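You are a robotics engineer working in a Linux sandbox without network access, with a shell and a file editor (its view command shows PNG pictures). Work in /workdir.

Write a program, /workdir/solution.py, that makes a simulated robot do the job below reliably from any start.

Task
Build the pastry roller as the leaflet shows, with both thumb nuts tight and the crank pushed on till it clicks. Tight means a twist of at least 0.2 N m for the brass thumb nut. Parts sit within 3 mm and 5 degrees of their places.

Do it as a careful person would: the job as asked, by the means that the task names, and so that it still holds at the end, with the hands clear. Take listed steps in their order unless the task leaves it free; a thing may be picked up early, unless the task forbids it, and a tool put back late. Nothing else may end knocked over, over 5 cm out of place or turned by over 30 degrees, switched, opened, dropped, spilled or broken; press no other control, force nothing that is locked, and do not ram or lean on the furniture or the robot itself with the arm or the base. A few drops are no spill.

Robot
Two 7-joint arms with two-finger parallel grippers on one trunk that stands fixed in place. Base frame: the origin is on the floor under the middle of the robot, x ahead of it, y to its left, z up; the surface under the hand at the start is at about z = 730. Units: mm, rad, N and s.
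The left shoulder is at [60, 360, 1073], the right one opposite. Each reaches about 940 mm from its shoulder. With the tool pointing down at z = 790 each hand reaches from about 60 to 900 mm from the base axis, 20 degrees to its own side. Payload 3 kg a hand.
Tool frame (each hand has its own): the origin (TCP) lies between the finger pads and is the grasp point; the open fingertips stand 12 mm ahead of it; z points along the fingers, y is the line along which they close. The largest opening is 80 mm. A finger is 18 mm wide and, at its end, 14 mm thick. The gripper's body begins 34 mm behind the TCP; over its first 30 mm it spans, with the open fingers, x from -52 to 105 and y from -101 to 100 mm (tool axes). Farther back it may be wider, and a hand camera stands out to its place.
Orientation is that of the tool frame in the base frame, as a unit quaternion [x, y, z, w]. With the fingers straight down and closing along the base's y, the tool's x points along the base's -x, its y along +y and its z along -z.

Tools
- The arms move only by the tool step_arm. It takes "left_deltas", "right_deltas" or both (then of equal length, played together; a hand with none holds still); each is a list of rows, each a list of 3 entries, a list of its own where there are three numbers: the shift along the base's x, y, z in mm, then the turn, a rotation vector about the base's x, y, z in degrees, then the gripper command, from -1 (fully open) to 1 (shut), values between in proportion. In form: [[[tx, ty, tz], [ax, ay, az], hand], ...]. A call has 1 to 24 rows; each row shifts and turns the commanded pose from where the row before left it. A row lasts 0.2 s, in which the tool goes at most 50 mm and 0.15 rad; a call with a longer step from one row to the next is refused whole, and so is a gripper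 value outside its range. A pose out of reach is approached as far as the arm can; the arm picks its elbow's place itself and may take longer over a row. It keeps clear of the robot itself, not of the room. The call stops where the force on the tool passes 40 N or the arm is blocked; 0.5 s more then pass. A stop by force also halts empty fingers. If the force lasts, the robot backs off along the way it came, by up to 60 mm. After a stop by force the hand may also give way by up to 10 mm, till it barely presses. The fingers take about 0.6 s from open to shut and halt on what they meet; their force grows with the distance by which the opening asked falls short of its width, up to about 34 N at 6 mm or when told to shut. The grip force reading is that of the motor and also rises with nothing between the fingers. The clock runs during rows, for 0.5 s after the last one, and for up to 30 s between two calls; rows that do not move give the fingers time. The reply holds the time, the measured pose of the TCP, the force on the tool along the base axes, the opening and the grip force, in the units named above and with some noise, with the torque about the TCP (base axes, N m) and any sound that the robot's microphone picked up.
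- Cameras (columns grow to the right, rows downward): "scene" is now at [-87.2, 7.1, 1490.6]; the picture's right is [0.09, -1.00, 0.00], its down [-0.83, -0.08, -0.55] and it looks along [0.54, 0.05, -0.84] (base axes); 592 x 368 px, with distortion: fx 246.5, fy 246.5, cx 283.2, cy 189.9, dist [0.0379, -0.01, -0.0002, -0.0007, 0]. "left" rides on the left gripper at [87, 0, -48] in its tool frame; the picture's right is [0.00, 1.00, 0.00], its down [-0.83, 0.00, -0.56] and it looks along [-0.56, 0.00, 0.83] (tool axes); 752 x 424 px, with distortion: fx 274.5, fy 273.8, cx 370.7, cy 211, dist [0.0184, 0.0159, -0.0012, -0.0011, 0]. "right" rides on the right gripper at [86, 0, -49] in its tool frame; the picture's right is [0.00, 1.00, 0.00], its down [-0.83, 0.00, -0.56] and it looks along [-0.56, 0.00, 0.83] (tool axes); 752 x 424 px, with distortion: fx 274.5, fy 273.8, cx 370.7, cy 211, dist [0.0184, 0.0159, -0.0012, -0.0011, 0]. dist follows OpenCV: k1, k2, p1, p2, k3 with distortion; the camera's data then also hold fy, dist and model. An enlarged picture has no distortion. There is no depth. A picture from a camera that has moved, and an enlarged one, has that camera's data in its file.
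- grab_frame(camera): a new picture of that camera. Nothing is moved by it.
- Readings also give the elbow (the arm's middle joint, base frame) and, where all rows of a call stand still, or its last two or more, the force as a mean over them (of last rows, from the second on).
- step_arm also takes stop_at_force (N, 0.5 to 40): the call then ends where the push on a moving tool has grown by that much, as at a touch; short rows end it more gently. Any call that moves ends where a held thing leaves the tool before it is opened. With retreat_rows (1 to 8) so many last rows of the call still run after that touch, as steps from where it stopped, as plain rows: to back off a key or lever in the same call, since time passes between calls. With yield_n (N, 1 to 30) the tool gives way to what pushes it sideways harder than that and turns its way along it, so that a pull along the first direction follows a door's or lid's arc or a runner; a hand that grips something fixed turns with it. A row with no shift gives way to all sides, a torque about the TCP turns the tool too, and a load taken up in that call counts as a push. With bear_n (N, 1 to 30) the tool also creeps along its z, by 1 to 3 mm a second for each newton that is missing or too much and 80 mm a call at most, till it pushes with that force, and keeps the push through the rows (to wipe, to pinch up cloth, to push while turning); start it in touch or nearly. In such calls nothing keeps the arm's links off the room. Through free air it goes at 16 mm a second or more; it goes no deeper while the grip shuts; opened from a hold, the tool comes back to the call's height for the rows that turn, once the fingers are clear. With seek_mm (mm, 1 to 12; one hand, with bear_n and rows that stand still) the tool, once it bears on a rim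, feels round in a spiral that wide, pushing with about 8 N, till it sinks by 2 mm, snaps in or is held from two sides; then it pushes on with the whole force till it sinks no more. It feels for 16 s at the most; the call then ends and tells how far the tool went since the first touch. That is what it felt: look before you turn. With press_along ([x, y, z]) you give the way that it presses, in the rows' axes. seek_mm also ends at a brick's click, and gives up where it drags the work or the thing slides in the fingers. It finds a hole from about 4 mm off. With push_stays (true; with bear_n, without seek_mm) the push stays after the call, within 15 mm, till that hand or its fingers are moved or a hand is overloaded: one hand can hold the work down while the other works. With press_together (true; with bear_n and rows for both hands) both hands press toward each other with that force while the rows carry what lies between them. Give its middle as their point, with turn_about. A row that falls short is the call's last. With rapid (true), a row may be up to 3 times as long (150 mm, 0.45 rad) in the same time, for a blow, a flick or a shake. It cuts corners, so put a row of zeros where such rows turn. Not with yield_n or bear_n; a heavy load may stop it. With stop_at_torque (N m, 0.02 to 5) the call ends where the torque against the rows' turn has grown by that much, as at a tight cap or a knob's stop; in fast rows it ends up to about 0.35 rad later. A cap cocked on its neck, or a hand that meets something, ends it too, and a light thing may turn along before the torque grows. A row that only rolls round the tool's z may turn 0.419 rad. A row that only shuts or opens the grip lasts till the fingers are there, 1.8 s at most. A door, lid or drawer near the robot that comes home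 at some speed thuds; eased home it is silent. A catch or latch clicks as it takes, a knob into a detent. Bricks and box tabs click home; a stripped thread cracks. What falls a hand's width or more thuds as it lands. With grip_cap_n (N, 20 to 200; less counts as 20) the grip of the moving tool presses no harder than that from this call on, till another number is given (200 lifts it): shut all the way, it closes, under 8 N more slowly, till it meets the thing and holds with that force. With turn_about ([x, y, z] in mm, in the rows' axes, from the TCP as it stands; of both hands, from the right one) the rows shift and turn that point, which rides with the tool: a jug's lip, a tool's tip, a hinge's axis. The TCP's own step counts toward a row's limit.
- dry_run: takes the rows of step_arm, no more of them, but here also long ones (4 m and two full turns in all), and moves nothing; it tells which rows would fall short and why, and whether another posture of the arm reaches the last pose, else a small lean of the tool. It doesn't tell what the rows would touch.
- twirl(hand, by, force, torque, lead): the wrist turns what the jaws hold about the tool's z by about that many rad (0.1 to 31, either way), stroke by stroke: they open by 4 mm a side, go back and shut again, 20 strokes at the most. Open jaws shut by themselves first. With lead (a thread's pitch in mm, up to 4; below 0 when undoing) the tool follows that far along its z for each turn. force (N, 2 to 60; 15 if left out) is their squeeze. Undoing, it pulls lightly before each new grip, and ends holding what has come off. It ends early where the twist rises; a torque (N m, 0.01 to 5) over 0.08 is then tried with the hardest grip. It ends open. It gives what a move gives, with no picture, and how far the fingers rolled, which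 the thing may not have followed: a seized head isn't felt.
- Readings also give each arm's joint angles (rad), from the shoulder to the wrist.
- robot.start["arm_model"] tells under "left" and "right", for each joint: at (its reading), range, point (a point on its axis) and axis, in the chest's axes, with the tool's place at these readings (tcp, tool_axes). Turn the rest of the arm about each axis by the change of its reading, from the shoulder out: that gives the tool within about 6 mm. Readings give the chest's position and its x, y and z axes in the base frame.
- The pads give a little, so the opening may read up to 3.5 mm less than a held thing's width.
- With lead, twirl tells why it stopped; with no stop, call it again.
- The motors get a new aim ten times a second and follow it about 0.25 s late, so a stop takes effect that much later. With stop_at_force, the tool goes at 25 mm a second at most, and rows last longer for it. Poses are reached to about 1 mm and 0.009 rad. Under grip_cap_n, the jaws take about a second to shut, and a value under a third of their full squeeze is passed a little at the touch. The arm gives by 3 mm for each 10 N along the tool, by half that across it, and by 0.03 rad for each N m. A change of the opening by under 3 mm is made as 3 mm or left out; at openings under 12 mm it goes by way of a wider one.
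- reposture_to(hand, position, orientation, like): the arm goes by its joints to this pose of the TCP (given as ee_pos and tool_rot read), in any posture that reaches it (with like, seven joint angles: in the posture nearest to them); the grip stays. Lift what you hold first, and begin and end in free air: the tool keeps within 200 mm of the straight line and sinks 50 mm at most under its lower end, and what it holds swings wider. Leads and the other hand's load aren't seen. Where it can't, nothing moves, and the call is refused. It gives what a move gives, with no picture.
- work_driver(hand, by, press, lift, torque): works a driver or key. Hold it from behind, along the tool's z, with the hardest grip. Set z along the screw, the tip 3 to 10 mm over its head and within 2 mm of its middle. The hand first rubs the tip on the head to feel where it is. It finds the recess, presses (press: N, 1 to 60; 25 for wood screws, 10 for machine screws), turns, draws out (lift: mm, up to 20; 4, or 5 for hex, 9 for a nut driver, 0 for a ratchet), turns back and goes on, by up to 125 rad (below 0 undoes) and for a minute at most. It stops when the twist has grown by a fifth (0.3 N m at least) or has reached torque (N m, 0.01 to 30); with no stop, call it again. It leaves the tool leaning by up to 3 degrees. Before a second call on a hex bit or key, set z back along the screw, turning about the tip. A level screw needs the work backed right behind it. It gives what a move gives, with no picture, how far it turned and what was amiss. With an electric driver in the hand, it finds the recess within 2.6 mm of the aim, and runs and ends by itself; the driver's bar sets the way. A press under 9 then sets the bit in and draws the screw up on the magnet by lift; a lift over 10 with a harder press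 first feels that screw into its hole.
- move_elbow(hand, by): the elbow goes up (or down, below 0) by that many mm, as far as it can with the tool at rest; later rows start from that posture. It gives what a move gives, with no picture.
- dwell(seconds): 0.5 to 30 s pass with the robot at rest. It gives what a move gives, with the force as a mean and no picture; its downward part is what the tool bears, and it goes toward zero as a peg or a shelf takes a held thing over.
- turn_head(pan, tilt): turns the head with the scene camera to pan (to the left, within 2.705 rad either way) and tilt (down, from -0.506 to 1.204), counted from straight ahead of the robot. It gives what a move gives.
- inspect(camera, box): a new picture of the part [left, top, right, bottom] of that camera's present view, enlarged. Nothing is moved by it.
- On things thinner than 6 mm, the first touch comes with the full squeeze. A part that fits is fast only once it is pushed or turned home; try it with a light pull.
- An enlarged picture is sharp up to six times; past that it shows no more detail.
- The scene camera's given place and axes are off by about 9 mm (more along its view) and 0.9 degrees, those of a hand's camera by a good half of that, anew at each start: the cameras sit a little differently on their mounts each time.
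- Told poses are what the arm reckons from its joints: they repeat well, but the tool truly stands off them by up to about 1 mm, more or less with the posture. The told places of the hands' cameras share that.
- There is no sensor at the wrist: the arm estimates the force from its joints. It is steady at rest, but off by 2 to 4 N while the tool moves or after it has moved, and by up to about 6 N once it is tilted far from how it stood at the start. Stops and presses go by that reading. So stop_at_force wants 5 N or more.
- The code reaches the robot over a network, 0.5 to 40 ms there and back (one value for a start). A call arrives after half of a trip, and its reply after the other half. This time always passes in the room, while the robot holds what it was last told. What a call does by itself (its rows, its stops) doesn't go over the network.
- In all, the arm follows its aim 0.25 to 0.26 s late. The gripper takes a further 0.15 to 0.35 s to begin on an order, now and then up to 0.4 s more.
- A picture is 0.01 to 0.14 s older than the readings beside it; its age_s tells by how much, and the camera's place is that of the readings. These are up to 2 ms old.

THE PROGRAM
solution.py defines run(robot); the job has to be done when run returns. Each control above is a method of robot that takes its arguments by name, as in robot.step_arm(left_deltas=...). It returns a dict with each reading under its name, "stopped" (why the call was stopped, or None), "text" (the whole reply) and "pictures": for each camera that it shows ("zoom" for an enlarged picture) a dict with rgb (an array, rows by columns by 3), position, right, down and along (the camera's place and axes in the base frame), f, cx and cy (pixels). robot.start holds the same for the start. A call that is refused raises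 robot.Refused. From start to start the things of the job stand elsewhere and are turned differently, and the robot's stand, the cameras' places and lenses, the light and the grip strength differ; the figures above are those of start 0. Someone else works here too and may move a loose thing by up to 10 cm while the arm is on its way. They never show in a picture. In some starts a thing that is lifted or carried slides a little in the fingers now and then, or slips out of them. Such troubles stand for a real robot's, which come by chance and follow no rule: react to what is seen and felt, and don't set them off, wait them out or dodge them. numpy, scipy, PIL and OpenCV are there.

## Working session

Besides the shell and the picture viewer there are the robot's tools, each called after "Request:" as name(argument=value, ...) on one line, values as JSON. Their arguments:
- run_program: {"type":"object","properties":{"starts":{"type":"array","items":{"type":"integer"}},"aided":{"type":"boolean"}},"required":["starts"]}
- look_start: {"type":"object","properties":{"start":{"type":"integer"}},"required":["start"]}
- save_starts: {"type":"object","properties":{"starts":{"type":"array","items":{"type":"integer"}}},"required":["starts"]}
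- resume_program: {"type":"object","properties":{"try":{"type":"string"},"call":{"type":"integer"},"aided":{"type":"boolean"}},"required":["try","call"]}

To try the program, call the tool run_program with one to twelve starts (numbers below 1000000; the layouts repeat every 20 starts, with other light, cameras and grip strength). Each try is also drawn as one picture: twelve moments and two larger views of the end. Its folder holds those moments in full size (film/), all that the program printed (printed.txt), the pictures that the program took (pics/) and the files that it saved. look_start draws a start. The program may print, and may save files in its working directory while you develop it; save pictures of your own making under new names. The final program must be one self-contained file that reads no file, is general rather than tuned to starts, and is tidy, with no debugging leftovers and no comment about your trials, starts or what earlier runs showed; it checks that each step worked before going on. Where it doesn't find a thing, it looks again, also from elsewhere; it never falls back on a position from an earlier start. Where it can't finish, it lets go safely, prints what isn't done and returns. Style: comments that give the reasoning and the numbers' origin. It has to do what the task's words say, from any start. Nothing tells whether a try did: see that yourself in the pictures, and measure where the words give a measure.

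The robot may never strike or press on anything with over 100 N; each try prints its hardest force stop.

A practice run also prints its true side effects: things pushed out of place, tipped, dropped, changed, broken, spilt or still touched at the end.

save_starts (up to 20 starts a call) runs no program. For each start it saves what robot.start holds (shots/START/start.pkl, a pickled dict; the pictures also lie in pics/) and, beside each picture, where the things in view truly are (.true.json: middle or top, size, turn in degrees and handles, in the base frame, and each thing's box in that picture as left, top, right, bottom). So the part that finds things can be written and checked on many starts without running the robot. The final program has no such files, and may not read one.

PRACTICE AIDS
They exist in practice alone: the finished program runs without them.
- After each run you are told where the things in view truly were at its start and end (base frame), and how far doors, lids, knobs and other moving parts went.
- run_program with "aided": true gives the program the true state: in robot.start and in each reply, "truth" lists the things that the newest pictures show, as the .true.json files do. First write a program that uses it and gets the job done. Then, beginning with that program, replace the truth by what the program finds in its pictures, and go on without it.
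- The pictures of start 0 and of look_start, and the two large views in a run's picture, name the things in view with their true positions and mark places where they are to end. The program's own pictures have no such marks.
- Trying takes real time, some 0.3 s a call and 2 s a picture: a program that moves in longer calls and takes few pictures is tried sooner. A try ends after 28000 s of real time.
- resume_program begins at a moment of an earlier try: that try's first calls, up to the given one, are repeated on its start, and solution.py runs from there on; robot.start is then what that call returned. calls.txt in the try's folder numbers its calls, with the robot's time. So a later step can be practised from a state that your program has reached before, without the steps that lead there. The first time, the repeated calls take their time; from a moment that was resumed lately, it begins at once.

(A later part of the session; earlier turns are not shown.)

```bash
cd /workdir; cat src/60_hand.py
```

```text
# ---------------------------------------------------------------- moving and looking

TOUCH = 7.0     # N; the force reading is off by up to 4 N in a move
CAUGHT = 9.0    # N; a chamfer that guides a part in adds some 5 N, and the base slides from 20 N on


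class Hand:
    """One arm with its gripper and camera."""

    SLACK = 0.08        # rad kept from the joints' ends, where the robot would swing its elbow out
    LEAN = 62           # degrees from straight down beyond which the gripper's body would lie on the bench
    ROOM = 2.0          # mm kept from things when grasping: the errors of a picture and of a pose

    def __init__(self, robot, name, readings, world):
        self.robot, self.name, self.readings, self.world = robot, name, readings, world
        self.arm = Arm(readings["arm_model"][name], frame(readings["chest position"], np.transpose(readings["chest axes"])))
        self.side = 1 if name == "left" else -1
        self.home = self.arm.solve(frame((390, 400 * self.side + 20, 1200), downward(0))[None])[0][0]
        self.aim, self.opening, self.other = self.pose, 80.0, None
        self.stays = False                      # if not, it goes home whenever the other hand travels
        self.held, self.grip = None, None       # the thing in the fingers, and its pose in the tool's frame
        self.shunned = []                       # postures in which, or on the way to which, something went wrong
        self.mount = np.eye(4)
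        self.lens = View(readings["pictures"][name], self.mount)
        self.camera = inverse(self.pose) @ self.lens.told

    @property
    def pose(self):
        return frame(self.read("ee_pos"), Rotation.from_quat(self.read("tool_rot")).as_matrix())

    @property
    def load(self):
        return (self.held.kind.shape, self.grip) if self.held else None

    @property
    def grasp(self):
        return Grasp(inverse(self.grip), float(self.read("width")) + 1, 0)

    def read(self, what):
        return np.array(self.readings[f"{self.name}_{what}"])

    def call(self, control, **arguments):
        try:
            reply = getattr(self.robot, control)(**arguments)
        except self.robot.Refused as why:
            raise Trouble(f"{control} was refused: {why}")
        self.readings.update(reply)
        self.world.clicked |= "snap" in (reply.get("heard") or "")
        if self.held and ("left the tool" in (reply.get("stopped") or "") or self.read("width") < 3):
            name, self.held, self.aim = self.held.kind.name, None, self.pose
            raise Slip(f"the {name} has slipped out")
        return reply

    # ---- short straight moves

    def rows(self, target, step):
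        shift, turning = np.split(gap_between(self.aim, target), 2)
        n = max(1, math.ceil(np.linalg.norm(shift) / step), math.ceil(np.linalg.norm(turning) / 0.1))
        return [[(shift / n).tolist(), np.degrees(turning / n).tolist(), 1 - self.opening / 40]] * n

    def move(self, target, step=25.0, feel=None):
        """Go straight to a pose. With feel, stop at a touch of that many N and tell whether there was one."""
        rows, options = self.rows(target, step), {"stop_at_force": feel} if feel else {}
        for first in range(0, len(rows), 24):
            reply = self.call("step_arm", **{f"{self.name}_deltas": rows[first:first + 24]}, **options)
            if reply["stopped"]:
                self.aim = self.pose
                if feel and "as much as was asked" in reply["stopped"]:
                    return True
                raise Trouble(reply["stopped"])
        self.aim = target
        # The arm gives by up to 0.4 mm for each N.
        if np.linalg.norm(self.pose[:3, 3] - target[:3, 3]) > 10 + 0.4 * np.linalg.norm(self.read("ft_force")):
            self.aim = self.pose
            raise Trouble(f"the {self.name} hand didn't get where it was sent")
        return False

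    def correct(self, wanted):
        """Bring the measured pose to the wanted one, whatever the arm sags under its load."""
        self.move(nudged(self.aim, gap_between(self.pose, wanted)), 10)

    def seek(self, way):
        """Bear on a rim along a way, feel round for the hole and push on into it."""
        self.call("step_arm", **{f"{self.name}_deltas": self.rows(self.aim, 1) * 4}, bear_n=8, seek_mm=4, press_along=way.tolist())
        self.aim = self.pose

    def set_opening(self, width):
        """0 shuts with the full squeeze."""
        self.opening = min(width, 80.0)
        self.move(self.aim)

    # ---- longer ways, joint by joint

    def arm_gap(self, q):
        """For each posture, the room left between the links and the furniture, the roller and the robot itself."""
        balls, radii = self.arm.balls(q), Arm.RADII
        others = self.other.arm.balls((self.other.read("joint angles") if self.other.stays else self.other.home)[None])
        apart = lambda a, b: np.linalg.norm(a[:, :, None] - b[:, None], axis=3)
        # The robot wants room between its arms; the balls round the two flat hands have that to spare.
        spare = np.full((len(radii) - 3, len(radii)), 35)
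        spare[-1, -1] = 0
        gaps = [(apart(balls[:, 3:], others) - radii[3:, None] - radii - spare).min((1, 2)),
                (apart(balls[:, 7:], balls[:, :3]) - radii[7:, None] - radii[:3]).min((1, 2)) + 15]
        if self.world.leaflet is not None:
            gaps.append((self.world.off_room(balls[:, 3:-1]) - radii[3:-1]).min(1))
        if self.world.base:
            frame_box = Box((-30, 30), (-105, 85), (0, LONG_ROD))
            gaps.append((frame_box.distance(carry(inverse(self.world.base.pose), balls[:, 3:-1])) - radii[3:-1]).min(1))
        return np.min(gaps, 0)

    def postures(self, tools):
        """A posture for each tool pose and its cost: infinite without one, higher near the joints' ends."""
        q, slack = self.arm.solve(tools)
        return q, self.posture_cost(q, slack)

    def posture_cost(self, q, slack):
        cost = 0.15 / np.maximum(slack, 0.01) + 0.5 * (q[:, [2, 4]] ** 2).sum(1) + 0.5 * np.maximum(q[:, 1], 0) ** 2
        for shunned in self.shunned:
            cost += 4 * np.exp(-((q - shunned) ** 2).sum(1) / 0.4 ** 2)
        room = self.arm_gap(q)
        return np.where((slack > self.SLACK) & (room > 0), cost + np.clip(1 - room / 30, 0, 1), np.inf)

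    def straight(self, stages, opening, without=None):
        """Rate straight moves, given as stacks of poses from first to last: the first postures, and the costs."""
        lean = lean_of(stages[0])
        gaps, q, cost = np.where(lean < self.LEAN, 25.0, 0), np.zeros((len(lean), 7)), np.full(len(lean), np.inf)
        for tools in stages[::-1]:
            ok = gaps > self.ROOM
            if ok.any():
                gaps[ok] = np.minimum(gaps[ok], self.world.gap(tools[ok], opening, without))
        ok = gaps > self.ROOM
        if ok.any():
            q[ok], first = self.postures(stages[0][ok])
            last = self.posture_cost(*self.arm.follow(q[ok], stages[-1][ok]))
            cost[ok] = np.maximum(first, last) + 4 / gaps[ok] + (lean[ok] / 25) ** 2
        return q, cost

    def gap(self, tools):
        return self.world.gap(tools, float(self.read("width")), load=self.load)

    def free_between(self, a, b, stair=False):
        """Whether the hand keeps 12 mm from everything; near the way's ends, nearly as much as it has there.

        On a stair, which is short and straight, it need only come no nearer than it was at first.
        """
        q = span(a, b, 0.03)
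        if self.arm_gap(q).min() < min(self.arm_gap(q[:1])[0], 0) - 3:
            return False
        gaps = self.gap(self.arm.forward(q)[0])
        along = np.linalg.norm(q - a, axis=1)
        needed = min(gaps[0], 5) if stair else np.minimum(gaps[0] + 40 * along, gaps[-1] + 40 * along[::-1])
        return bool(np.all(gaps > np.minimum(12, needed - 1)))

    def stairs(self, q):
        """Postures over this one, ever higher and at last drawn toward the home pose."""
        tool = self.arm.forward(q[None])[0][0]
        outward = unit((tool[:3, 3] - self.arm.shoulder) * [1, 1, 0])
        inward = (self.arm.shoulder + 450 * outward - tool[:3, 3]) * [1, 1, 0]
        steps = [q]
        for rise, drawn in ((30, 0), (60, 0), (100, 0), (140, 0.05), (180, 0.1), (230, 0.3), (290, 0.6)):
            if tool[2, 3] + rise < 1150:
                for share in (drawn, drawn + 0.3):
                    higher, slack = self.arm.follow(steps[-1][None], shifted(tool, [rise * Z + share * inward]))
                    if slack[0] > 0.03 and self.free_between(steps[-1], higher[0], True):
                        steps.append(higher[0])
                        break
        return steps

    def way_to(self, goal):
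        """A free way: up some stairs, across, perhaps by way of the home pose, and down again.

        It crosses as low as it can, but over the rods' height, in case a thing has been moved meanwhile.
        """
        start = self.read("joint angles")
        tools = self.arm.forward(np.array([start, goal]))[0]
        near = np.linalg.norm((tools[0] - tools[1])[:2, 3]) < 30 and np.abs(start - goal).max() < 0.4
        if (near or self.is_high(start) and self.is_high(goal)) and self.free_between(start, goal):
            return [goal]
        up, down = self.stairs(start), self.stairs(goal)
        low = [[0 if self.is_high(q) else 30 - 4 * k for k, q in enumerate(stairs)] for stairs in (up, down)]
        pairs = sorted(itertools.product(range(len(up)), range(len(down))), key=lambda p: low[0][p[0]] + low[1][p[1]] + sum(p))
        for middle, (i, j) in itertools.product(([], [self.home]), pairs):
            across = [up[i], *middle, down[j]]
            if all(self.free_between(a, b) for a, b in zip(across, across[1:])):
                return self.straightened(up[:i + 1]) + across[1:] + self.straightened(down[j::-1])
        raise Trouble(f"the {self.name} arm has no free way")

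    def is_high(self, q):
        lowest = carry(self.arm.forward(q[None])[0][0], hand_probes(self.opening, self.load))[:, 2].min()
        return lowest > BOARD_TOP + LONG_ROD + 5

    def straightened(self, way):
        kept, i = [], 0
        while i < len(way) - 1:
            i = next(j for j in range(len(way) - 1, i, -1) if j == i + 1 or self.free_between(way[i], way[j]))
            kept.append(way[i])
        return kept

    def travel(self, goal):
        """Go to a posture, in stages short enough for the robot to take them as they were checked."""
        if not self.other.stays:
            self.other.park()
        try:
            # Till the furniture is found, the hands stay over the leaflet's top.
            for q in self.way_to(goal) if self.world.leaflet is not None else [goal]:
                for stage in span(self.read("joint angles"), q, 2.0)[1:]:
                    self.reposture(stage)
        except Trouble as why:
            if not isinstance(why, Slip):
                self.shunned.append(goal)
            raise

    def reposture(self, q):
        tool = self.arm.forward(q[None])[0][0]
        reply = self.call("reposture_to", hand=self.name, position=tool[:3, 3].tolist(), like=q.tolist(),
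                          orientation=Rotation.from_matrix(tool[:3, :3]).as_quat().tolist())
        self.aim = self.pose if reply["stopped"] else tool
        if reply["stopped"]:
            raise Trouble(reply["stopped"])

    def park(self):
        if np.abs(self.read("joint angles") - self.home).max() > 0.3:
            stays, self.other.stays = self.other.stays, True
            try:
                self.travel(self.home)
            finally:
                self.other.stays = stays

    def get_clear(self):
        """Go home; where there is no way, rise a little, feeling for what may be in the way, and try again."""
        for _ in range(4):
            with contextlib.suppress(Trouble):
                return self.park()
            with contextlib.suppress(Trouble):
                self.move(shifted(self.aim, 30 * Z), 5, CAUGHT)

    # ---- pictures

    def picture(self, points=None):
        """An undistorted picture, enlarged as far as the points allow, up to four times."""
        lens, tool = self.lens, self.pose
        lens.told = tool @ self.camera
        low, high = np.zeros(2), lens.size.astype(float)
        if points is not None:
            uv = np.clip(lens.project(points), 0, lens.size)
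            half = lens.size * np.clip(((np.ptp(uv, axis=0) + 16) / lens.size).max(), 0.25, 1) / 2
            middle = np.clip((uv.min(0) + uv.max(0)) / 2, half, lens.size - half)
            low, high = middle - half, middle + half
        box = [*np.maximum(low, 0).tolist(), *np.minimum(high, lens.size).tolist()]
        reply = self.call("inspect", camera=self.name, box=box)
        fingers = Shape(hand_solids(float(self.read("width")))[:9], step=50.0)
        return View(reply["pictures"]["zoom"], self.mount, [(fingers, tool)])

    def look_at_load(self, more=()):
        """Find how the thing sits in the fingers; the picture also takes in the further points."""
        kind, shape, tool, others = self.held.kind, self.held.kind.shape, self.pose, self.world.solids()
        view = self.picture(np.vstack([carry(tool @ self.grip, shape.skin), *more]))
        # The pads centre it and square it up; between them it can slide and tip.
        slides, tip, least = itertools.product(range(-14, 15, 7), (-6, 0, 6), range(-36, 37, 12)), 12, 0.9 * kind.clear
        if kind is CRANK:
            # Seen end-on before the dark pads, it shows few edges, and a tip looks like a slide. But held in
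            # its middle, between hub and handle, it can only slide along the fingers.
            slides, tip, least = [(0, -6, 0), (0, 6, 0)], 1, 0.25

        def fitted(x, z, degrees):
            slid = tool @ frame((x, 0, z), turn(Y, degrees)) @ self.grip
            return fit(shape, slid, [view], (4, 3, 2, 1.5), (6, 0.5, 6, 1.5, tip, 1.5), others, tool[:3, :3])

        pose, edges = fitted(0, 0, 0)
        if edges < kind.clear + 0.08:
            fits = [(pose, edges + 0.05)] + [fitted(*slide) for slide in slides]
            pose, edges = max(fits, key=lambda f: explained(shape, *f, [view], others))
        if edges < least:
            raise Trouble(f"the {kind.name} isn't seen clearly in the fingers")
        self.grip = inverse(tool) @ pose
        return view

    def vantages(self, point, distances, leans):
        """Free postures from which the camera looks at a point: postures, tool poses and costs.

        With a lean of 34 degrees the camera looks straight down.
        """
        tools = []
        for distance, yaw, lean in itertools.product(distances, range(0, 360, 20), leans):
            R = downward(yaw, lean)
            tools.append(frame(point - R @ carry(self.camera, distance * Z), R))
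        tools = np.array(tools)
        q, cost = self.postures(tools)
        keep = np.isfinite(cost)
        keep[keep] = self.gap(tools[keep]) > 15
        return q[keep], tools[keep], cost[keep]

    def views_of(self, points, count, distances=(190,), leans=(10, -5), apart=1.5, without=None):
        """Pictures of the points from that many sides; apart is how unlike they need be, with 1.5 for 65 degrees."""
        centre, some = points.mean(0), points[::1 + len(points) // 40]
        q, tools, cost = self.vantages(centre, distances, leans)
        if len(q) < count:
            raise Trouble(f"the {self.name} camera can't get there")
        for k, eye in enumerate((tools @ self.camera)[:, :3, 3]):
            cost[k] += 8 * hidden_by(self.world.solids(without), some, eye).mean()
        cost += 0.3 * np.abs(q - self.read("joint angles")).sum(1)
        keys = np.column_stack([tools[:, :3, :3].reshape(-1, 9), np.linalg.norm(tools[:, :3, 3] - centre, axis=1) / 100])
        chosen, views = [cost.argmin()], []
        while len(chosen) < count:
            unlike = np.linalg.norm(keys[:, None] - keys[chosen], axis=2).min(1)
            chosen.append(np.where(unlike > 0, np.minimum(unlike, apart) - 0.3 * cost, -np.inf).argmax())
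        while chosen:
            self.travel(q[chosen.pop(np.abs(q[chosen] - self.read("joint angles")).sum(1).argmin())])
            views.append(self.picture(points))
        return views

    def view_down(self, point, distance, half_sides):
        """A picture from as nearly straight above as can be, its long side across the robot."""
        q, tools, cost = self.vantages(point, (distance,), (34, 20, 5, -10))
        if not len(q):
            return []
        cameras = tools @ self.camera
        cost += 20 * cameras[:, 2, 2] + 3 * np.abs(cameras[:, 0, 0]) + 0.3 * np.abs(q - self.read("joint angles")).sum(1)
        self.travel(q[cost.argmin()])
        return [self.picture(point + np.array([(a, b, 0) for a in (-1, 1) for b in (-1, 1)]) * (*half_sides, 0))]
```

```bash
cd /workdir; cat src/70_plan.py
```

```text
# ---------------------------------------------------------------- the leaflet's steps, and plans for them


class Step:
    """One part's place, in the base's frame.

    places: the poses that count as in place. way: the side from which the part comes in.
    hover: how far out on that side it is clear of the roller. let_go: how far out it may be let go.
    """

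    def __init__(self, kind, side, places, hover, let_go, way=Z):
        self.kind, self.name, self.thing, self.done = kind, f"{side} {kind.name}".strip(), None, False
        self.places = np.array([place @ twin for place in places for twin in kind.twins])
        self.hover, self.let_go, self.way = hover, let_go, way
        # A long part hides the base from the camera, so it is lined up from 75 mm nearer the robot.
        self.peek = -75 * X * (kind in (WOOD, STEEL, PLATE))
        # The fingers want room to open, and past a lean of 35 degrees the camera is too low to line a part up.
        # The crank can't have that much: it is held close beside the top plate, by a hand that leans about so far.
        self.spare, self.most_lean = (0, 43) if kind is CRANK else (12, 35)
        self.tried = None       # the hand that last brought a part to it

    def outward(self, world):
        return world.base.pose[:3, :3] @ self.way

    def miss(self, pose, world):
        """How far a part is out along its way and off to the side, in mm, and by how many degrees it is askew."""
        local = inverse(world.base.pose) @ pose
        off = local[:3, 3] - self.places[0, :3, 3]
        axes = [self.kind.axis] if self.kind.axis is not None else [X, Y]
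        askew = min(max(angle(local[:3, :3] @ a, place[:3, :3] @ a) for a in axes) for place in self.places)
        return off @ self.way, np.linalg.norm(np.cross(off, self.way)), askew

    def swings(self, world):
        """The poses that the part can have at its place; only the crank has more than one."""
        turns = range(0, 360, 3) if self.kind is CRANK else [0]
        return world.base.pose @ self.places[0] @ np.array([frame(R=turn(Y, degrees)) for degrees in turns])

    def region(self, world):
        """Points that span the room in which the part may be, at its place or on the last 25 mm to it."""
        swings = self.swings(world)[::10]
        return carry(np.vstack([swings, shifted(swings, 25 * self.outward(world))]), self.kind.shape.skin).reshape(-1, 3)

    def sought(self, views, world):
        """The pose, at the place or on the way to it, that fits the pictures best, and the share of its edges there."""
        shape, others, base = self.kind.shape, world.solids(self.thing), world.base.pose
        place = max(self.swings(world), key=lambda T: explained(shape, T, support(shape, T, views, others, 4), views, others))
        poses = shifted(place, np.arange(0, self.hover - 13, 2.0)[:, None] * self.outward(world))
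        pose = max(poses, key=lambda T: support(shape, T, views, others, 2.5))
        trust = np.where(np.r_[self.way, self.way] == 0, (0.7, 0.7, 0.7, 2, 2, 2), 4)
        return fit(shape, pose, views, (3, 2, 1.5), trust, others, base[:3, :3])

    def stages(self, tools, world):
        """Where the tool lines the part up, and its way in."""
        shifts = [self.peek + self.hover * self.way] + [out * self.way for out in span(self.hover, self.let_go, 20)]
        return [shifted(tools, world.base.pose[:3, :3] @ shift) for shift in shifts]


def leaflet_steps():
    """The steps in the leaflet's order; the two of one picture come in either order."""
    over_rods = LONG_ROD + 13

    def blocks(kind, bottom):
        # 15 mm down both rods a block can only slide home; the hand can't follow it there for the rods.
        middle = bottom + kind.shape.skin[:, 2].max()
        return [Step(kind, side, [frame((0, y, middle), turn(Z, 90))], over_rods - bottom, SHORT_ROD - 15 - bottom)
                for side, y in (("left", 70), ("right", -70))]

    def between(kind, axle):
        return [Step(kind, "", [frame((0, 0, axle))], over_rods + 20 - axle, 1)]

    wood, steel, plate = BASE_TOP + 28, BASE_TOP + 28 + 41.5, BASE_TOP + 28 + 41.5 + 26
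    # A nut slips 9 mm over the rod's tip before its thread takes, 11 mm short of the plate.
    nuts = [Step(NUT, side, [frame((x, y, plate + 15.5))], over_rods - plate - 5.5, 12)
            for side, x, y in (("left", -20, 70), ("right", 20, -70))]
    # The crank goes 17.5 mm over the shaft. With its arm raised, the finger on the roller's side clears the frame;
    # once let go, it swings down by itself. One that lay upside down is brought with its arm toward the robot.
    raised = [frame((0, -86, steel), turn(Y, -degrees)) for degrees in (65, 68, 71, 190, 192)]
    return [blocks(SEAT, BASE_TOP), between(WOOD, wood), blocks(SPACER, wood), between(STEEL, steel), blocks(COVER, steel),
            [Step(PLATE, "", [frame((0, 0, plate))], over_rods - plate, 1)], nuts, [Step(CRANK, "", raised, 26, 4, -Y)]]


QUARTER = 30.0      # the cost of taking and laying a thing once more, as for a quarter turn; no awkward posture costs as much


class Way:
    """A way to take a thing, and, once planned, the step that it goes to or None if it is only laid elsewhere."""

    BACK = 45       # mm before the grasp, where the hand looks once more

    def __init__(self, hand, thing, grasp, opening, posture, cost):
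        self.hand, self.thing, self.grasp, self.opening, self.posture, self.cost = hand, thing, grasp, opening, posture, cost
        self.step = None


def ways_to_take(hand, thing):
    ways = []
    for width in {g.width for g in thing.kind.grasps}:
        grasps = [g for g in thing.kind.grasps if g.width == width]
        for spare, worse in ((16, 0), (8, 1)):
            if grasps:
                tools = thing.pose @ np.array([g.pose for g in grasps])
                q, cost = hand.straight([backed(tools, d) for d in (Way.BACK, 20, 0)], width + spare, thing)
                ways += [Way(hand, thing, g, width + spare, p, c + g.cost + worse) for g, p, c in zip(grasps, q, cost) if c < np.inf]
                grasps = [g for g, c in zip(grasps, cost) if c == np.inf]
    return ways


def cheapest(hand, tools, costs, openings, stages, without=None, most_lean=Hand.LEAN):
    """Of many tool poses, with costs so far, the best for a straight move: its index, first posture and whole cost."""
    leans = lean_of(tools)
    least = costs + (leans / 25) ** 2
    order = [k for k in least.argsort() if leans[k] < most_lean]
    best = (None, None, np.inf)
    for chunk in (np.array(order[k:k + 96]) for k in range(0, min(len(order), 2000), 96)):
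        if least[chunk[0]] + 1 > best[2]:
            break
        for opening in set(openings[chunk]):
            some = chunk[openings[chunk] == opening]
            q, cost = hand.straight(stages(tools[some]), opening, without)
            k = (cost + costs[some]).argmin()
            if cost[k] + costs[some[k]] < best[2]:
                best = some[k], q[k], cost[k] + costs[some[k]]
    return best


def plan_seating(hand, step, grasps, costs, without=None):
    """The best of these grasps for putting a part in: its index, the part's place, the posture before it, the cost."""
    world, n = hand.world, len(step.places)
    tools = (world.base.pose @ step.places)[None] @ np.array([g.pose for g in grasps])[:, None]
    openings = np.repeat([g.width + step.spare for g in grasps], n)
    k, q, cost = cheapest(hand, tools.reshape(-1, 4, 4), np.repeat(costs, n), openings,
                          lambda T: step.stages(T, world), without, step.most_lean)
    return (None, None, None, cost) if k is None else (k // n, step.places[k % n], q, cost)


def free_spots(world, thing):
    """A few roomy spots on the board, well within both arms' reach; the rollers' chocks take up its left end."""
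    radius = thing.kind.shape.radius
    spots = carry(world.board, grid(span(radius - 165, 165 - radius, 25), span(radius - 395, 170 - radius, 25), 0).reshape(-1, 3))
    spots[:, 2] = BOARD_TOP
    skins = np.vstack([t.skin[::4] for t in world.things if t is not thing] + world.taken_spots)
    room = np.linalg.norm(spots[:, None, :2] - skins[:, :2], axis=2).min(1) - radius
    cost = np.where(room > 5, 60 / np.clip(room, 5, 100), np.inf) + np.linalg.norm(spots[:, :2] - (500, -150), axis=1) / 200
    chosen = []
    while len(chosen) < 4 and cost.min() < np.inf:
        chosen.append((spots[cost.argmin()], cost.min()))
        cost[np.linalg.norm(spots - chosen[-1][0], axis=1) < 70] = np.inf
    return chosen


def plan_laying(hand, thing, step, grasps, costs, unlike=()):
    """The best of these grasps for laying a thing down as near as can be to how it is built in, and unlike some poses.

    Returns the grasp's index, the thing's pose, the posture over it and the cost.
    """
    kind, world, lies = thing.kind, hand.world, [[], [], [], []]
    rests = {(rest @ twin)[2].round(2).tobytes(): rest @ twin for rest, _ in kind.rests for twin in kind.twins}.values()
    corners = {width: hand_probes(width + 12) for width in {grasp.width for grasp in grasps}}
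    for (k, grasp), rest, tilt in itertools.product(enumerate(grasps), rests, (0, -10, 10)):
        # Let go 10 degrees off, a block or a nut still drops on the face that is down.
        R = turn(rest[:3, :3] @ grasp.pose[:3, 1], tilt) @ rest[:3, :3]
        lie = frame(-(kind.shape.skin @ R[2]).min() * Z, R)
        lean = lean_of(lie @ grasp.pose)
        if lean < Hand.LEAN:
            # Where the hand would touch down first, the thing is let go over the board; from more than 5 mm it may
            # land in any way, which is rated worse than any number of quarter turns that are still wanting.
            drop = max(0, Hand.ROOM + 0.2 - carry(lie @ grasp.pose, corners[grasp.width])[:, 2].min())
            quarters = round(1 - (step.places[:, 2, :3] @ rest[2, :3]).max()) if drop < 5 else 3
            cost = costs[k] + QUARTER * quarters + abs(tilt) / 10 + drop / 3
            lies[quarters].append((cost + (lean / 25) ** 2, cost, k, shifted(lie, drop * Z)))
    lies = [lie[1:] for some in lies for lie in sorted(some, key=lambda lie: lie[0])[:7]]
    options = [(cost + extra, k, frame(spot, turn(Z, yaw)) @ lie)
               for (spot, extra), (cost, k, lie), yaw in itertools.product(free_spots(world, thing), lies, range(0, 360, 20))]
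    if not options:
        return None, None, None, np.inf
    costs, ks, poses = map(np.array, zip(*options))
    # Turned as it will be built in, it needs the least of the wrist afterwards.
    costs += 1.5 - np.einsum("aij,bij->ab", poses[:, :3, :3], step.places[:, :3, :3]).max(1) / 2
    for other in unlike:
        costs += 1.5 * (np.linalg.norm((poses - other)[:, :2, 3], axis=1) < 30) + 4 * ((poses * other)[:, :3, :3].sum((1, 2)) > 2.6)
    tools, openings = poses @ np.array([grasps[k].pose for k in ks]), np.array([grasps[k].width + 12 for k in ks])
    i, q, cost = cheapest(hand, tools, costs, openings, lambda T: [shifted(T, up * Z) for up in (30, 0)], thing)
    return (None, None, None, cost) if i is None else (ks[i], poses[i], q, cost)


def plan(hands, things, steps):
    """The best way to get one of the things into one of the steps, or else nearer to that."""
    direct, ways = [], [ways for thing in things for hand in hands if (ways := ways_to_take(hand, thing))]
    for some, step in itertools.product(ways, steps):
        if step.kind is CRANK:      # only one grasp bears the push, and only the right arm is on that side
            some = [w for w in some if w.grasp.cost == 0 and w.hand.side < 0]
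        if some:
            k, _, _, cost = plan_seating(some[0].hand, step, [w.grasp for w in some], [w.cost for w in some], some[0].thing)
            if k is not None:
                direct.append((cost, some[k], step))
    if direct:
        cost, way, way.step = min(direct, key=lambda d: d[0])
        way.cost = cost
        return way
    aside = [(*plan_laying(some[0].hand, some[0].thing, steps[0], [w.grasp for w in some], [w.cost for w in some]), some) for some in ways]
    k, _, _, cost, some = min(aside, key=lambda a: a[3], default=(None,) * 5)
    if k is None:
        raise Trouble(f"no hand can get at the {steps[0].kind.name}")
    some[k].cost = cost + QUARTER
    return some[k]


def plan_aside(hand, step):
    """Where to lay the held thing such that it is well taken from there: its pose, and the posture over it."""
    thing, options = hand.held, []
    for _ in range(6):
        k, pose, q, cost = plan_laying(hand, thing, step, [hand.grasp], [0], [option[1] for option in options])
        if k is None:
            raise Trouble(f"there is no spot to lay the {thing.kind.name} on")
        try:
            then = plan([hand, hand.other], [Thing(thing.kind, laid_flat(thing.kind, pose, hand.world))], [step]).cost
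        except Trouble:
            then = np.inf
        options.append((cost + then, pose, q))
        if then < QUARTER:
            break
    return min(options, key=lambda option: option[0])[1:]
```

```bash
cd /workdir; cat src/80_job.py
```

```text
# ---------------------------------------------------------------- the job


class Job:
    def __init__(self, robot):
        self.world, readings = World(), dict(robot.start)
        self.hands = self.left, self.right = [Hand(robot, name, readings, self.world) for name in ("left", "right")]
        self.left.other, self.right.other = self.right, self.left
        self.groups, self.surveys = leaflet_steps(), 0

    # ---- getting to know the bench

    def rise(self):
        """Up over the leaflet's top, which is at 995."""
        for hand in self.hands:
            hand.move(shifted(hand.aim, (-40, 0, 1110 - hand.aim[2, 3])), 45)

    def overview(self, x, y):
        views = []
        for hand in self.hands:
            for lean in (25, -5):
                hand.travel(hand.arm.solve(frame((x, y * hand.side, 1110), downward(0, lean))[None])[0][0])
                views.append(hand.picture())
        return views

    def get_bearings(self, x, y):
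        """Find the furniture and the base, and on the base how each camera sits on its mount."""
        world = self.world
        views = self.overview(x, y)
        world.board = find_board(views)
        world.leaflet = find_leaflet(views, world.board)
        world.base = Thing(BASE, find_base(views), True)
        world.things = [world.base]
        for hand in self.hands[::-1]:
            hand.mount[:] = np.eye(4)
            around = hand.views_of(world.base.skin, 8, (220, 340), (34, 20, 5, -10), 9, world.base)
            world.base.pose, edges = calibrate(BASE.shape, world.base.pose, around)
            if edges < SEEN:
                raise Trouble(f"the {hand.name} camera's pictures of the base don't agree")
        world.board = fit(BOARD, world.board, views, (12, 8, 5), FLAT)[0]
        world.leaflet = find_leaflet(views, world.board)

    def survey(self):
        """Find all loose parts anew; every other time from other places, which also reach the bench's far corners."""
        world, views = self.world, []
        xs, ys = (((-95, 105), (350, 150, -50, -250, -420)), ((-150, 10, 200), (480, 260, 50, -150, -340, -470)))[self.surveys % 2]
        self.surveys += 1
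        for k, y in enumerate(ys):
            for x in xs[::1 if k % 2 else -1]:
                views += (self.left if y > 0 else self.right).view_down(carry(world.board, (x, y, 10)), 310, (125, 220))
        follow_base(best_views(views, world.base.place + 150 * Z) or views, world)
        world.things = [t for t in world.things if t.built]
        find_parts(views, world, {kind: kind.count - sum(t.kind is kind for t in world.things) for kind in PARTS})

    def close_views(self, hand, points, kind, thing):
        """Two pictures, by this hand if it can get there, as the other one sees things some 2 mm off."""
        distance = 150 + kind.shape.radius
        return attempt(lambda looking, *how: looking.views_of(points, 2, *how, without=thing),
                       [(hand, (distance,)), (hand.other, (distance,)), (hand, (distance + 80,), (34, 10, -5, -20))])

    def examine(self, hand, thing):
        """A close look from two sides tells how the thing lies."""
        world, kind = self.world, thing.kind
        views = self.close_views(hand, thing.skin + np.sign(thing.skin - thing.place) * 12, thing.kind, thing)
        pose, edges = locate(kind, carry(thing.pose, kind.patch), 12, views, world, thing)
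        # A thing that has been shifted still fits in part, so a poor fit is believed only the second time.
        again = any(np.linalg.norm(pose[:3, 3] - doubt) < 5 for doubt in world.doubts)
        if edges < (SEEN if again else kind.clear):
            world.doubts.append(pose[:3, 3])
            world.things.remove(thing)
            raise Trouble(f"the {kind.name} isn't seen clearly where it was")
        thing.pose, thing.examined = pose, True

    # ---- taking and laying down

    def take(self, way):
        hand, thing, world = way.hand, way.thing, self.world
        hand.set_opening(way.opening)
        hand.travel(way.posture)
        # Someone may have moved it while the arm was on its way.
        pose, edges = fit(thing.kind.shape, thing.pose, [hand.picture(thing.skin)], (5, 3, 2, 1.5), FLAT, world.solids(thing))
        thing.examined = False
        if edges < 0.7 * thing.kind.clear or np.abs(carry(pose, thing.kind.shape.skin) - thing.skin).max() > 5:
            world.things.remove(thing)
            hand.shunned.append(way.posture)
            raise Trouble(f"the {thing.kind.name} doesn't lie as it did")
        tool = pose @ way.grasp.pose
        hand.correct(backed(tool, Way.BACK))
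        above = hand.aim
        try:
            if hand.move(backed(above, -Way.BACK), 4, TOUCH):
                raise Trouble(f"the fingers met something beside the {thing.kind.name}")
            hand.set_opening(0)
            # The pads give, so the opening reads up to 3.5 mm short.
            if not -4.5 < hand.read("width") - way.grasp.width < 2:
                raise Trouble(f"the fingers didn't shut on the {thing.kind.name} as planned")
        except Trouble:
            hand.shunned.append(way.posture)
            hand.set_opening(way.opening)
            hand.move(above, 10)
            raise
        world.things.remove(thing)
        hand.held, hand.grip = thing, inverse(way.grasp.pose)
        hand.move(above, 8)

    def let_go(self, hand, spare=12):
        thing, hand.held = hand.held, None
        thing.pose = hand.pose @ hand.grip
        hand.set_opening(hand.grasp.width + spare)
        return thing

    def lay_down(self, hand, step):
        """Lay the held thing on a free spot, as near as can be to how it is built in."""
        pose, q = plan_aside(hand, step)
        hand.travel(q)
        above = hand.aim
        if hand.move(shifted(above, -31 * Z), 3, TOUCH) and (above - hand.pose)[2, 3] < 18:
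            self.world.taken_spots.append(carry(pose, hand.held.kind.shape.skin))
            hand.move(above, 10)
            raise Trouble(f"something lies where the {hand.held.kind.name} was to be laid")
        thing = self.let_go(hand)
        thing.pose = laid_flat(thing.kind, thing.pose, self.world)
        self.world.things.append(thing)
        hand.move(above, 10)

    # ---- building in

    def slide_in(self, hand, step, place):
        """Line the part up by eye and bring it in as far as it and the hand go. Tell whether that is far enough."""
        world = self.world
        close = hand.look_at_load([carry(shifted(world.base.pose @ place, (step.hover - 20) * step.outward(world)), step.kind.shape.skin)])
        follow_base([close, hand.picture(world.base.skin)], world, [(step.kind.shape, hand.pose @ hand.grip)])
        here, hover = step.stages(world.base.pose @ place @ inverse(hand.grip), world)[:2]
        if np.abs(gap_between(hand.pose, here) * np.repeat([1, 60], 3)).max() > 10:
            return False        # so large a change is planned anew
        if step.peek.any():
            hand.move(nudged(hand.aim, gap_between(hand.pose, hover)), 10)
        hand.correct(hover)
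        depths, outward = np.arange(0, step.hover + 1.0), step.outward(world)
        free = np.cumprod(world.gap(shifted(hover, -depths[:, None] * outward), hand.grasp.width + step.spare) > Hand.ROOM)
        last = min(step.hover + 1 - free.sum(), step.let_go)
        still_out = lambda: step.miss(hand.pose @ hand.grip, world)[0]
        to_go = step.hover - last
        for _ in range(2):      # it may catch on a long rod, and again on a short one
            if not hand.move(shifted(hand.aim, -to_go * outward), 1.5, CAUGHT) or still_out() < step.let_go + 3:
                break
            # The holes have 0.6 mm of play, less than the pictures may be off.
            before = still_out()
            hand.seek(-outward)
            to_go = still_out() - last
            if to_go < 0:
                hand.move(shifted(hand.aim, -to_go * outward), 3)
            if still_out() < step.let_go + 3 or still_out() > before - 2:
                break
        if step.kind is CRANK:      # the pads fix it along the shaft, and it gets that far only over the shaft
            return still_out() < step.let_go + 3
        # A part that catches on one side tips in the fingers before any force is felt.
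        hand.look_at_load()
        out, aside, askew = step.miss(hand.pose @ hand.grip, world)
        return out < step.let_go + 3 and aside < 4 and askew < 5

    def seat(self, hand, step):
        world = self.world
        step.tried, world.clicked = hand, False
        # Seeking only shifts the part; what it can't mend is a wrong turn.
        for twist in (0, 0, 0.8, -0.8):
            k, place, q, _ = plan_seating(hand, step, [hand.grasp], [0])
            if k is None:
                break
            hand.travel(q)
            start = hand.aim
            try:
                if self.slide_in(hand, step, place @ frame(R=turn(Z, twist))):
                    self.click_on(step) if step.kind is CRANK else self.let_go(hand)
            except Trouble:
                hand.shunned.append(q)
                raise
            finally:
                self.withdraw(hand, step, start)
            if not hand.held:
                return
        raise Trouble(f"the {step.name} doesn't go in as it is held")

    def withdraw(self, hand, step, start):
        """Go back the way the part came; only a crank that has clicked is let go, and left along the fingers."""
        if step.kind is CRANK and hand.held and self.world.clicked:
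            self.let_go(hand, 6)
        if step.kind is CRANK and not hand.held:
            hand.move(backed(hand.aim, 60), 10)
        else:
            outward = step.outward(self.world)
            hand.move(shifted(hand.aim, max((start - hand.aim)[:3, 3] @ outward, 0) * outward), 10)

    def confirm(self, hand, step):
        """Whether the part is in its place, or a nut on its rod. A hand close by looks first from there."""
        world, place, points = self.world, self.world.base.pose @ step.places[0], step.region(self.world)
        # A nut waits on its thread's start, and the crank shares the roller's 2 mm of end play.
        most_out = {NUT: step.let_go + 5, CRANK: 4.5}.get(step.kind, 2.5)
        for near in (True, False) if np.linalg.norm((hand.pose - place)[:3, 3]) < 170 else (False,):
            pose, edges = step.sought([hand.picture(points)] if near else self.close_views(hand, points, step.kind, None), world)
            out, aside, askew = step.miss(pose, world)
            if edges > step.kind.clear * (1 if near else 0.9) and out < most_out and aside < 2.5 and askew < 4:
                # The rods hold the other parts closer to their places than a picture tells.
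                step.thing = Thing(step.kind, pose if step.kind in (NUT, CRANK) else place, True)
                step.done = step.kind is not NUT
                world.things.append(step.thing)
                return True
        return False

    def tighten(self, step):
        """Run the nut down its thread; the twist asked for is half as much again as tight."""
        world, nut = self.world, step.thing
        # 9 mm over the nut's middle the pads span its rim, and their tips pass over the short rod beside it.
        tools = np.array([frame(nut.place + 9 * Z, downward(yaw)) for yaw in range(0, 360, 20)])
        options = []
        for hand in self.hands:
            q, cost = hand.straight([backed(tools, d) for d in (30, 0)], 38, nut)
            cost += np.abs(q[:, 6] - (hand.arm.low[6] + hand.arm.high[6]) / 2) + np.abs(q - hand.read("joint angles")).sum(1) / 4
            options.append((cost.min(), q[cost.argmin()], hand))
        cost, q, hand = min(options, key=lambda o: o[0])
        if cost == np.inf:
            raise Trouble(f"no hand can turn the {step.name}")
        hand.set_opening(38)
        hand.travel(q)
        tight = False
        try:
            for _ in range(7):
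                nut.pose, edges = step.sought([hand.picture(nut.skin)], world)
                if edges < SEEN:
                    raise Trouble(f"the {step.name} isn't seen on its rod")
                if tight:
                    if step.miss(nut.pose, world)[0] > 2.5:
                        raise Trouble(f"the {step.name} is stuck above the plate")
                    return
                upright = frame(nut.place + 9 * Z, downward(heading(-hand.pose[:3, 0])))
                hand.move(upright, 5, TOUCH)
                hand.correct(upright)
                reply = hand.call("twirl", hand=hand.name, by=31, lead=1.25, torque=0.3)
                hand.aim, tight = hand.pose, "torque asked for" in (reply["stopped"] or "")
            raise Trouble(f"the {step.name} doesn't get tight")
        finally:
            hand.move(backed(hand.aim, 30), 10)

    def click_on(self, step):
        """Push the crank home while the left hand's shut fingers back the roller's far end, so that the base isn't shoved."""
        left, right, inward = self.left, self.right, -step.outward(self.world)
        # Leaning out by 20 degrees, they meet the axle's end, 82.5 mm from the middle, with their tips' edge.
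        edge = lambda out: frame((0, 82.5 + out, step.places[0, 2, 3]), downward(-90, -20))
        before, close = self.world.base.pose @ np.array([edge(25), edge(7)]) @ frame((9, 0, -12))
        right.stays = True
        try:
            right.move(shifted(right.aim, -2 * inward), 2)      # takes off what push is left from sliding it on
            q, cost = left.straight([before[None], close[None]], 0)
            if cost[0] == np.inf:
                raise Trouble("the left hand can't get at the steel roller's end")
            left.set_opening(0)
            left.travel(q[0])
            left.stays = True
            left.move(close, 5)
            self.press({right: inward, left: -inward})
        finally:
            braced, left.stays, right.stays = left.stays, False, False
            if braced:
                left.move(shifted(left.aim, 20 * inward), 5)

    def press(self, ways):
        """Close in from both sides by small steps, each time with the hand that pushes less, till it clicks."""
        idle = {hand: hand.read("ft_force") @ way for hand, way in ways.items()}
        pushes = lambda: {hand: idle[hand] - hand.read("ft_force") @ way for hand, way in ways.items()}
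        try:
            for _ in range(55):
                weaker = min(ways, key=pushes().get)
                if self.world.clicked or pushes()[weaker] > 36:     # the robot itself stops at 40 N
                    break
                weaker.move(shifted(weaker.aim, 0.8 * ways[weaker]))
        finally:
            for _ in range(14):
                stronger = max(ways, key=pushes().get)
                if pushes()[stronger] < 4:
                    break
                stronger.move(shifted(stronger.aim, -1.2 * ways[stronger]))

    def fasten(self, step):
        """Tighten a nut. Unless that is seen to have worked, the nut is looked for anew."""
        try:
            self.tighten(step)
            step.done = True
        finally:
            if not step.done:
                self.world.things.remove(step.thing)
                step.thing = None

    # ---- the steps

    def advance(self, steps):
        """Do the next thing toward getting one of these steps done."""
        world, kind = self.world, steps[0].kind
        for step in steps:
            if step.thing:
                return self.fasten(step)
        if len(world.loose(kind)) < len(steps):
            self.survey()
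        # One that slipped out over its place may have dropped right in; but a crank is on only if it has clicked.
        if world.clicked if kind is CRANK else len(world.loose(kind)) < len(steps):
            if any(self.confirm(step.tried, step) for step in steps if step.tried):
                return
        if not world.loose(kind):
            raise Trouble(f"no {kind.name} was found")
        try:
            way = plan(self.hands, world.loose(kind), steps)
        except Trouble:
            thing = min(world.loose(kind), key=lambda t: t.examined)
            self.examine(self.left if thing.place[1] > 0 else self.right, thing)
            way = plan(self.hands, world.loose(kind), steps)
        if not way.thing.examined:
            self.examine(way.hand, way.thing)
            way = plan(self.hands, [way.thing], steps)
        self.take(way)
        if not way.step:
            return self.lay_down(way.hand, steps[0])
        self.seat(way.hand, way.step)
        if not self.confirm(way.hand, way.step):
            raise Trouble(f"the {way.step.name} isn't seen in its place")

    def empty_hands(self, step):
        for hand in self.hands:
            if hand.held:
                self.lay_down(hand, step)

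    def get_clear(self):
        for hand in self.hands:
            hand.get_clear()

    def build(self):
        self.rise()
        attempt(self.get_bearings, ((450, 200), (400, 120), (520, 280)))
        for steps in self.groups:
            for _ in range(25):
                if todo := [step for step in steps if not step.done]:
                    try:
                        self.empty_hands(todo[0])
                        self.advance(todo)
                    except Trouble as why:
                        print(f"Trying again: {why}.")
                        self.get_clear()
            if not all(step.done for step in steps):
                return

    def finish(self):
        todo = [step for steps in self.groups for step in steps if not step.done]
        for _ in range(3 * bool(todo)):
            with contextlib.suppress(Trouble):
                self.empty_hands(todo[0])
        for hand in self.hands:
            if hand.held:       # there was no way to a free spot, so it is set down on whatever is under it
                with contextlib.suppress(Trouble):
                    hand.move(shifted(hand.aim, (TABLE - hand.aim[2, 3]) * Z), 3, TOUCH)
                    self.let_go(hand)
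                    hand.move(shifted(hand.aim, 40 * Z), 10)
        self.get_clear()
        print("Not done: " + ", ".join(step.name for step in todo) + "." if todo else "The pastry roller is built.")


def attempt(action, variants):
    for arguments in variants:
        try:
            return action(*arguments)
        except Trouble as why:
            last = why
            print(f"Trying again: {why}.")
    raise last


def run(robot):
    job = Job(robot)
    try:
        job.build()
    except Trouble as why:
        print(f"Giving up: {why}.")
    job.finish()
```

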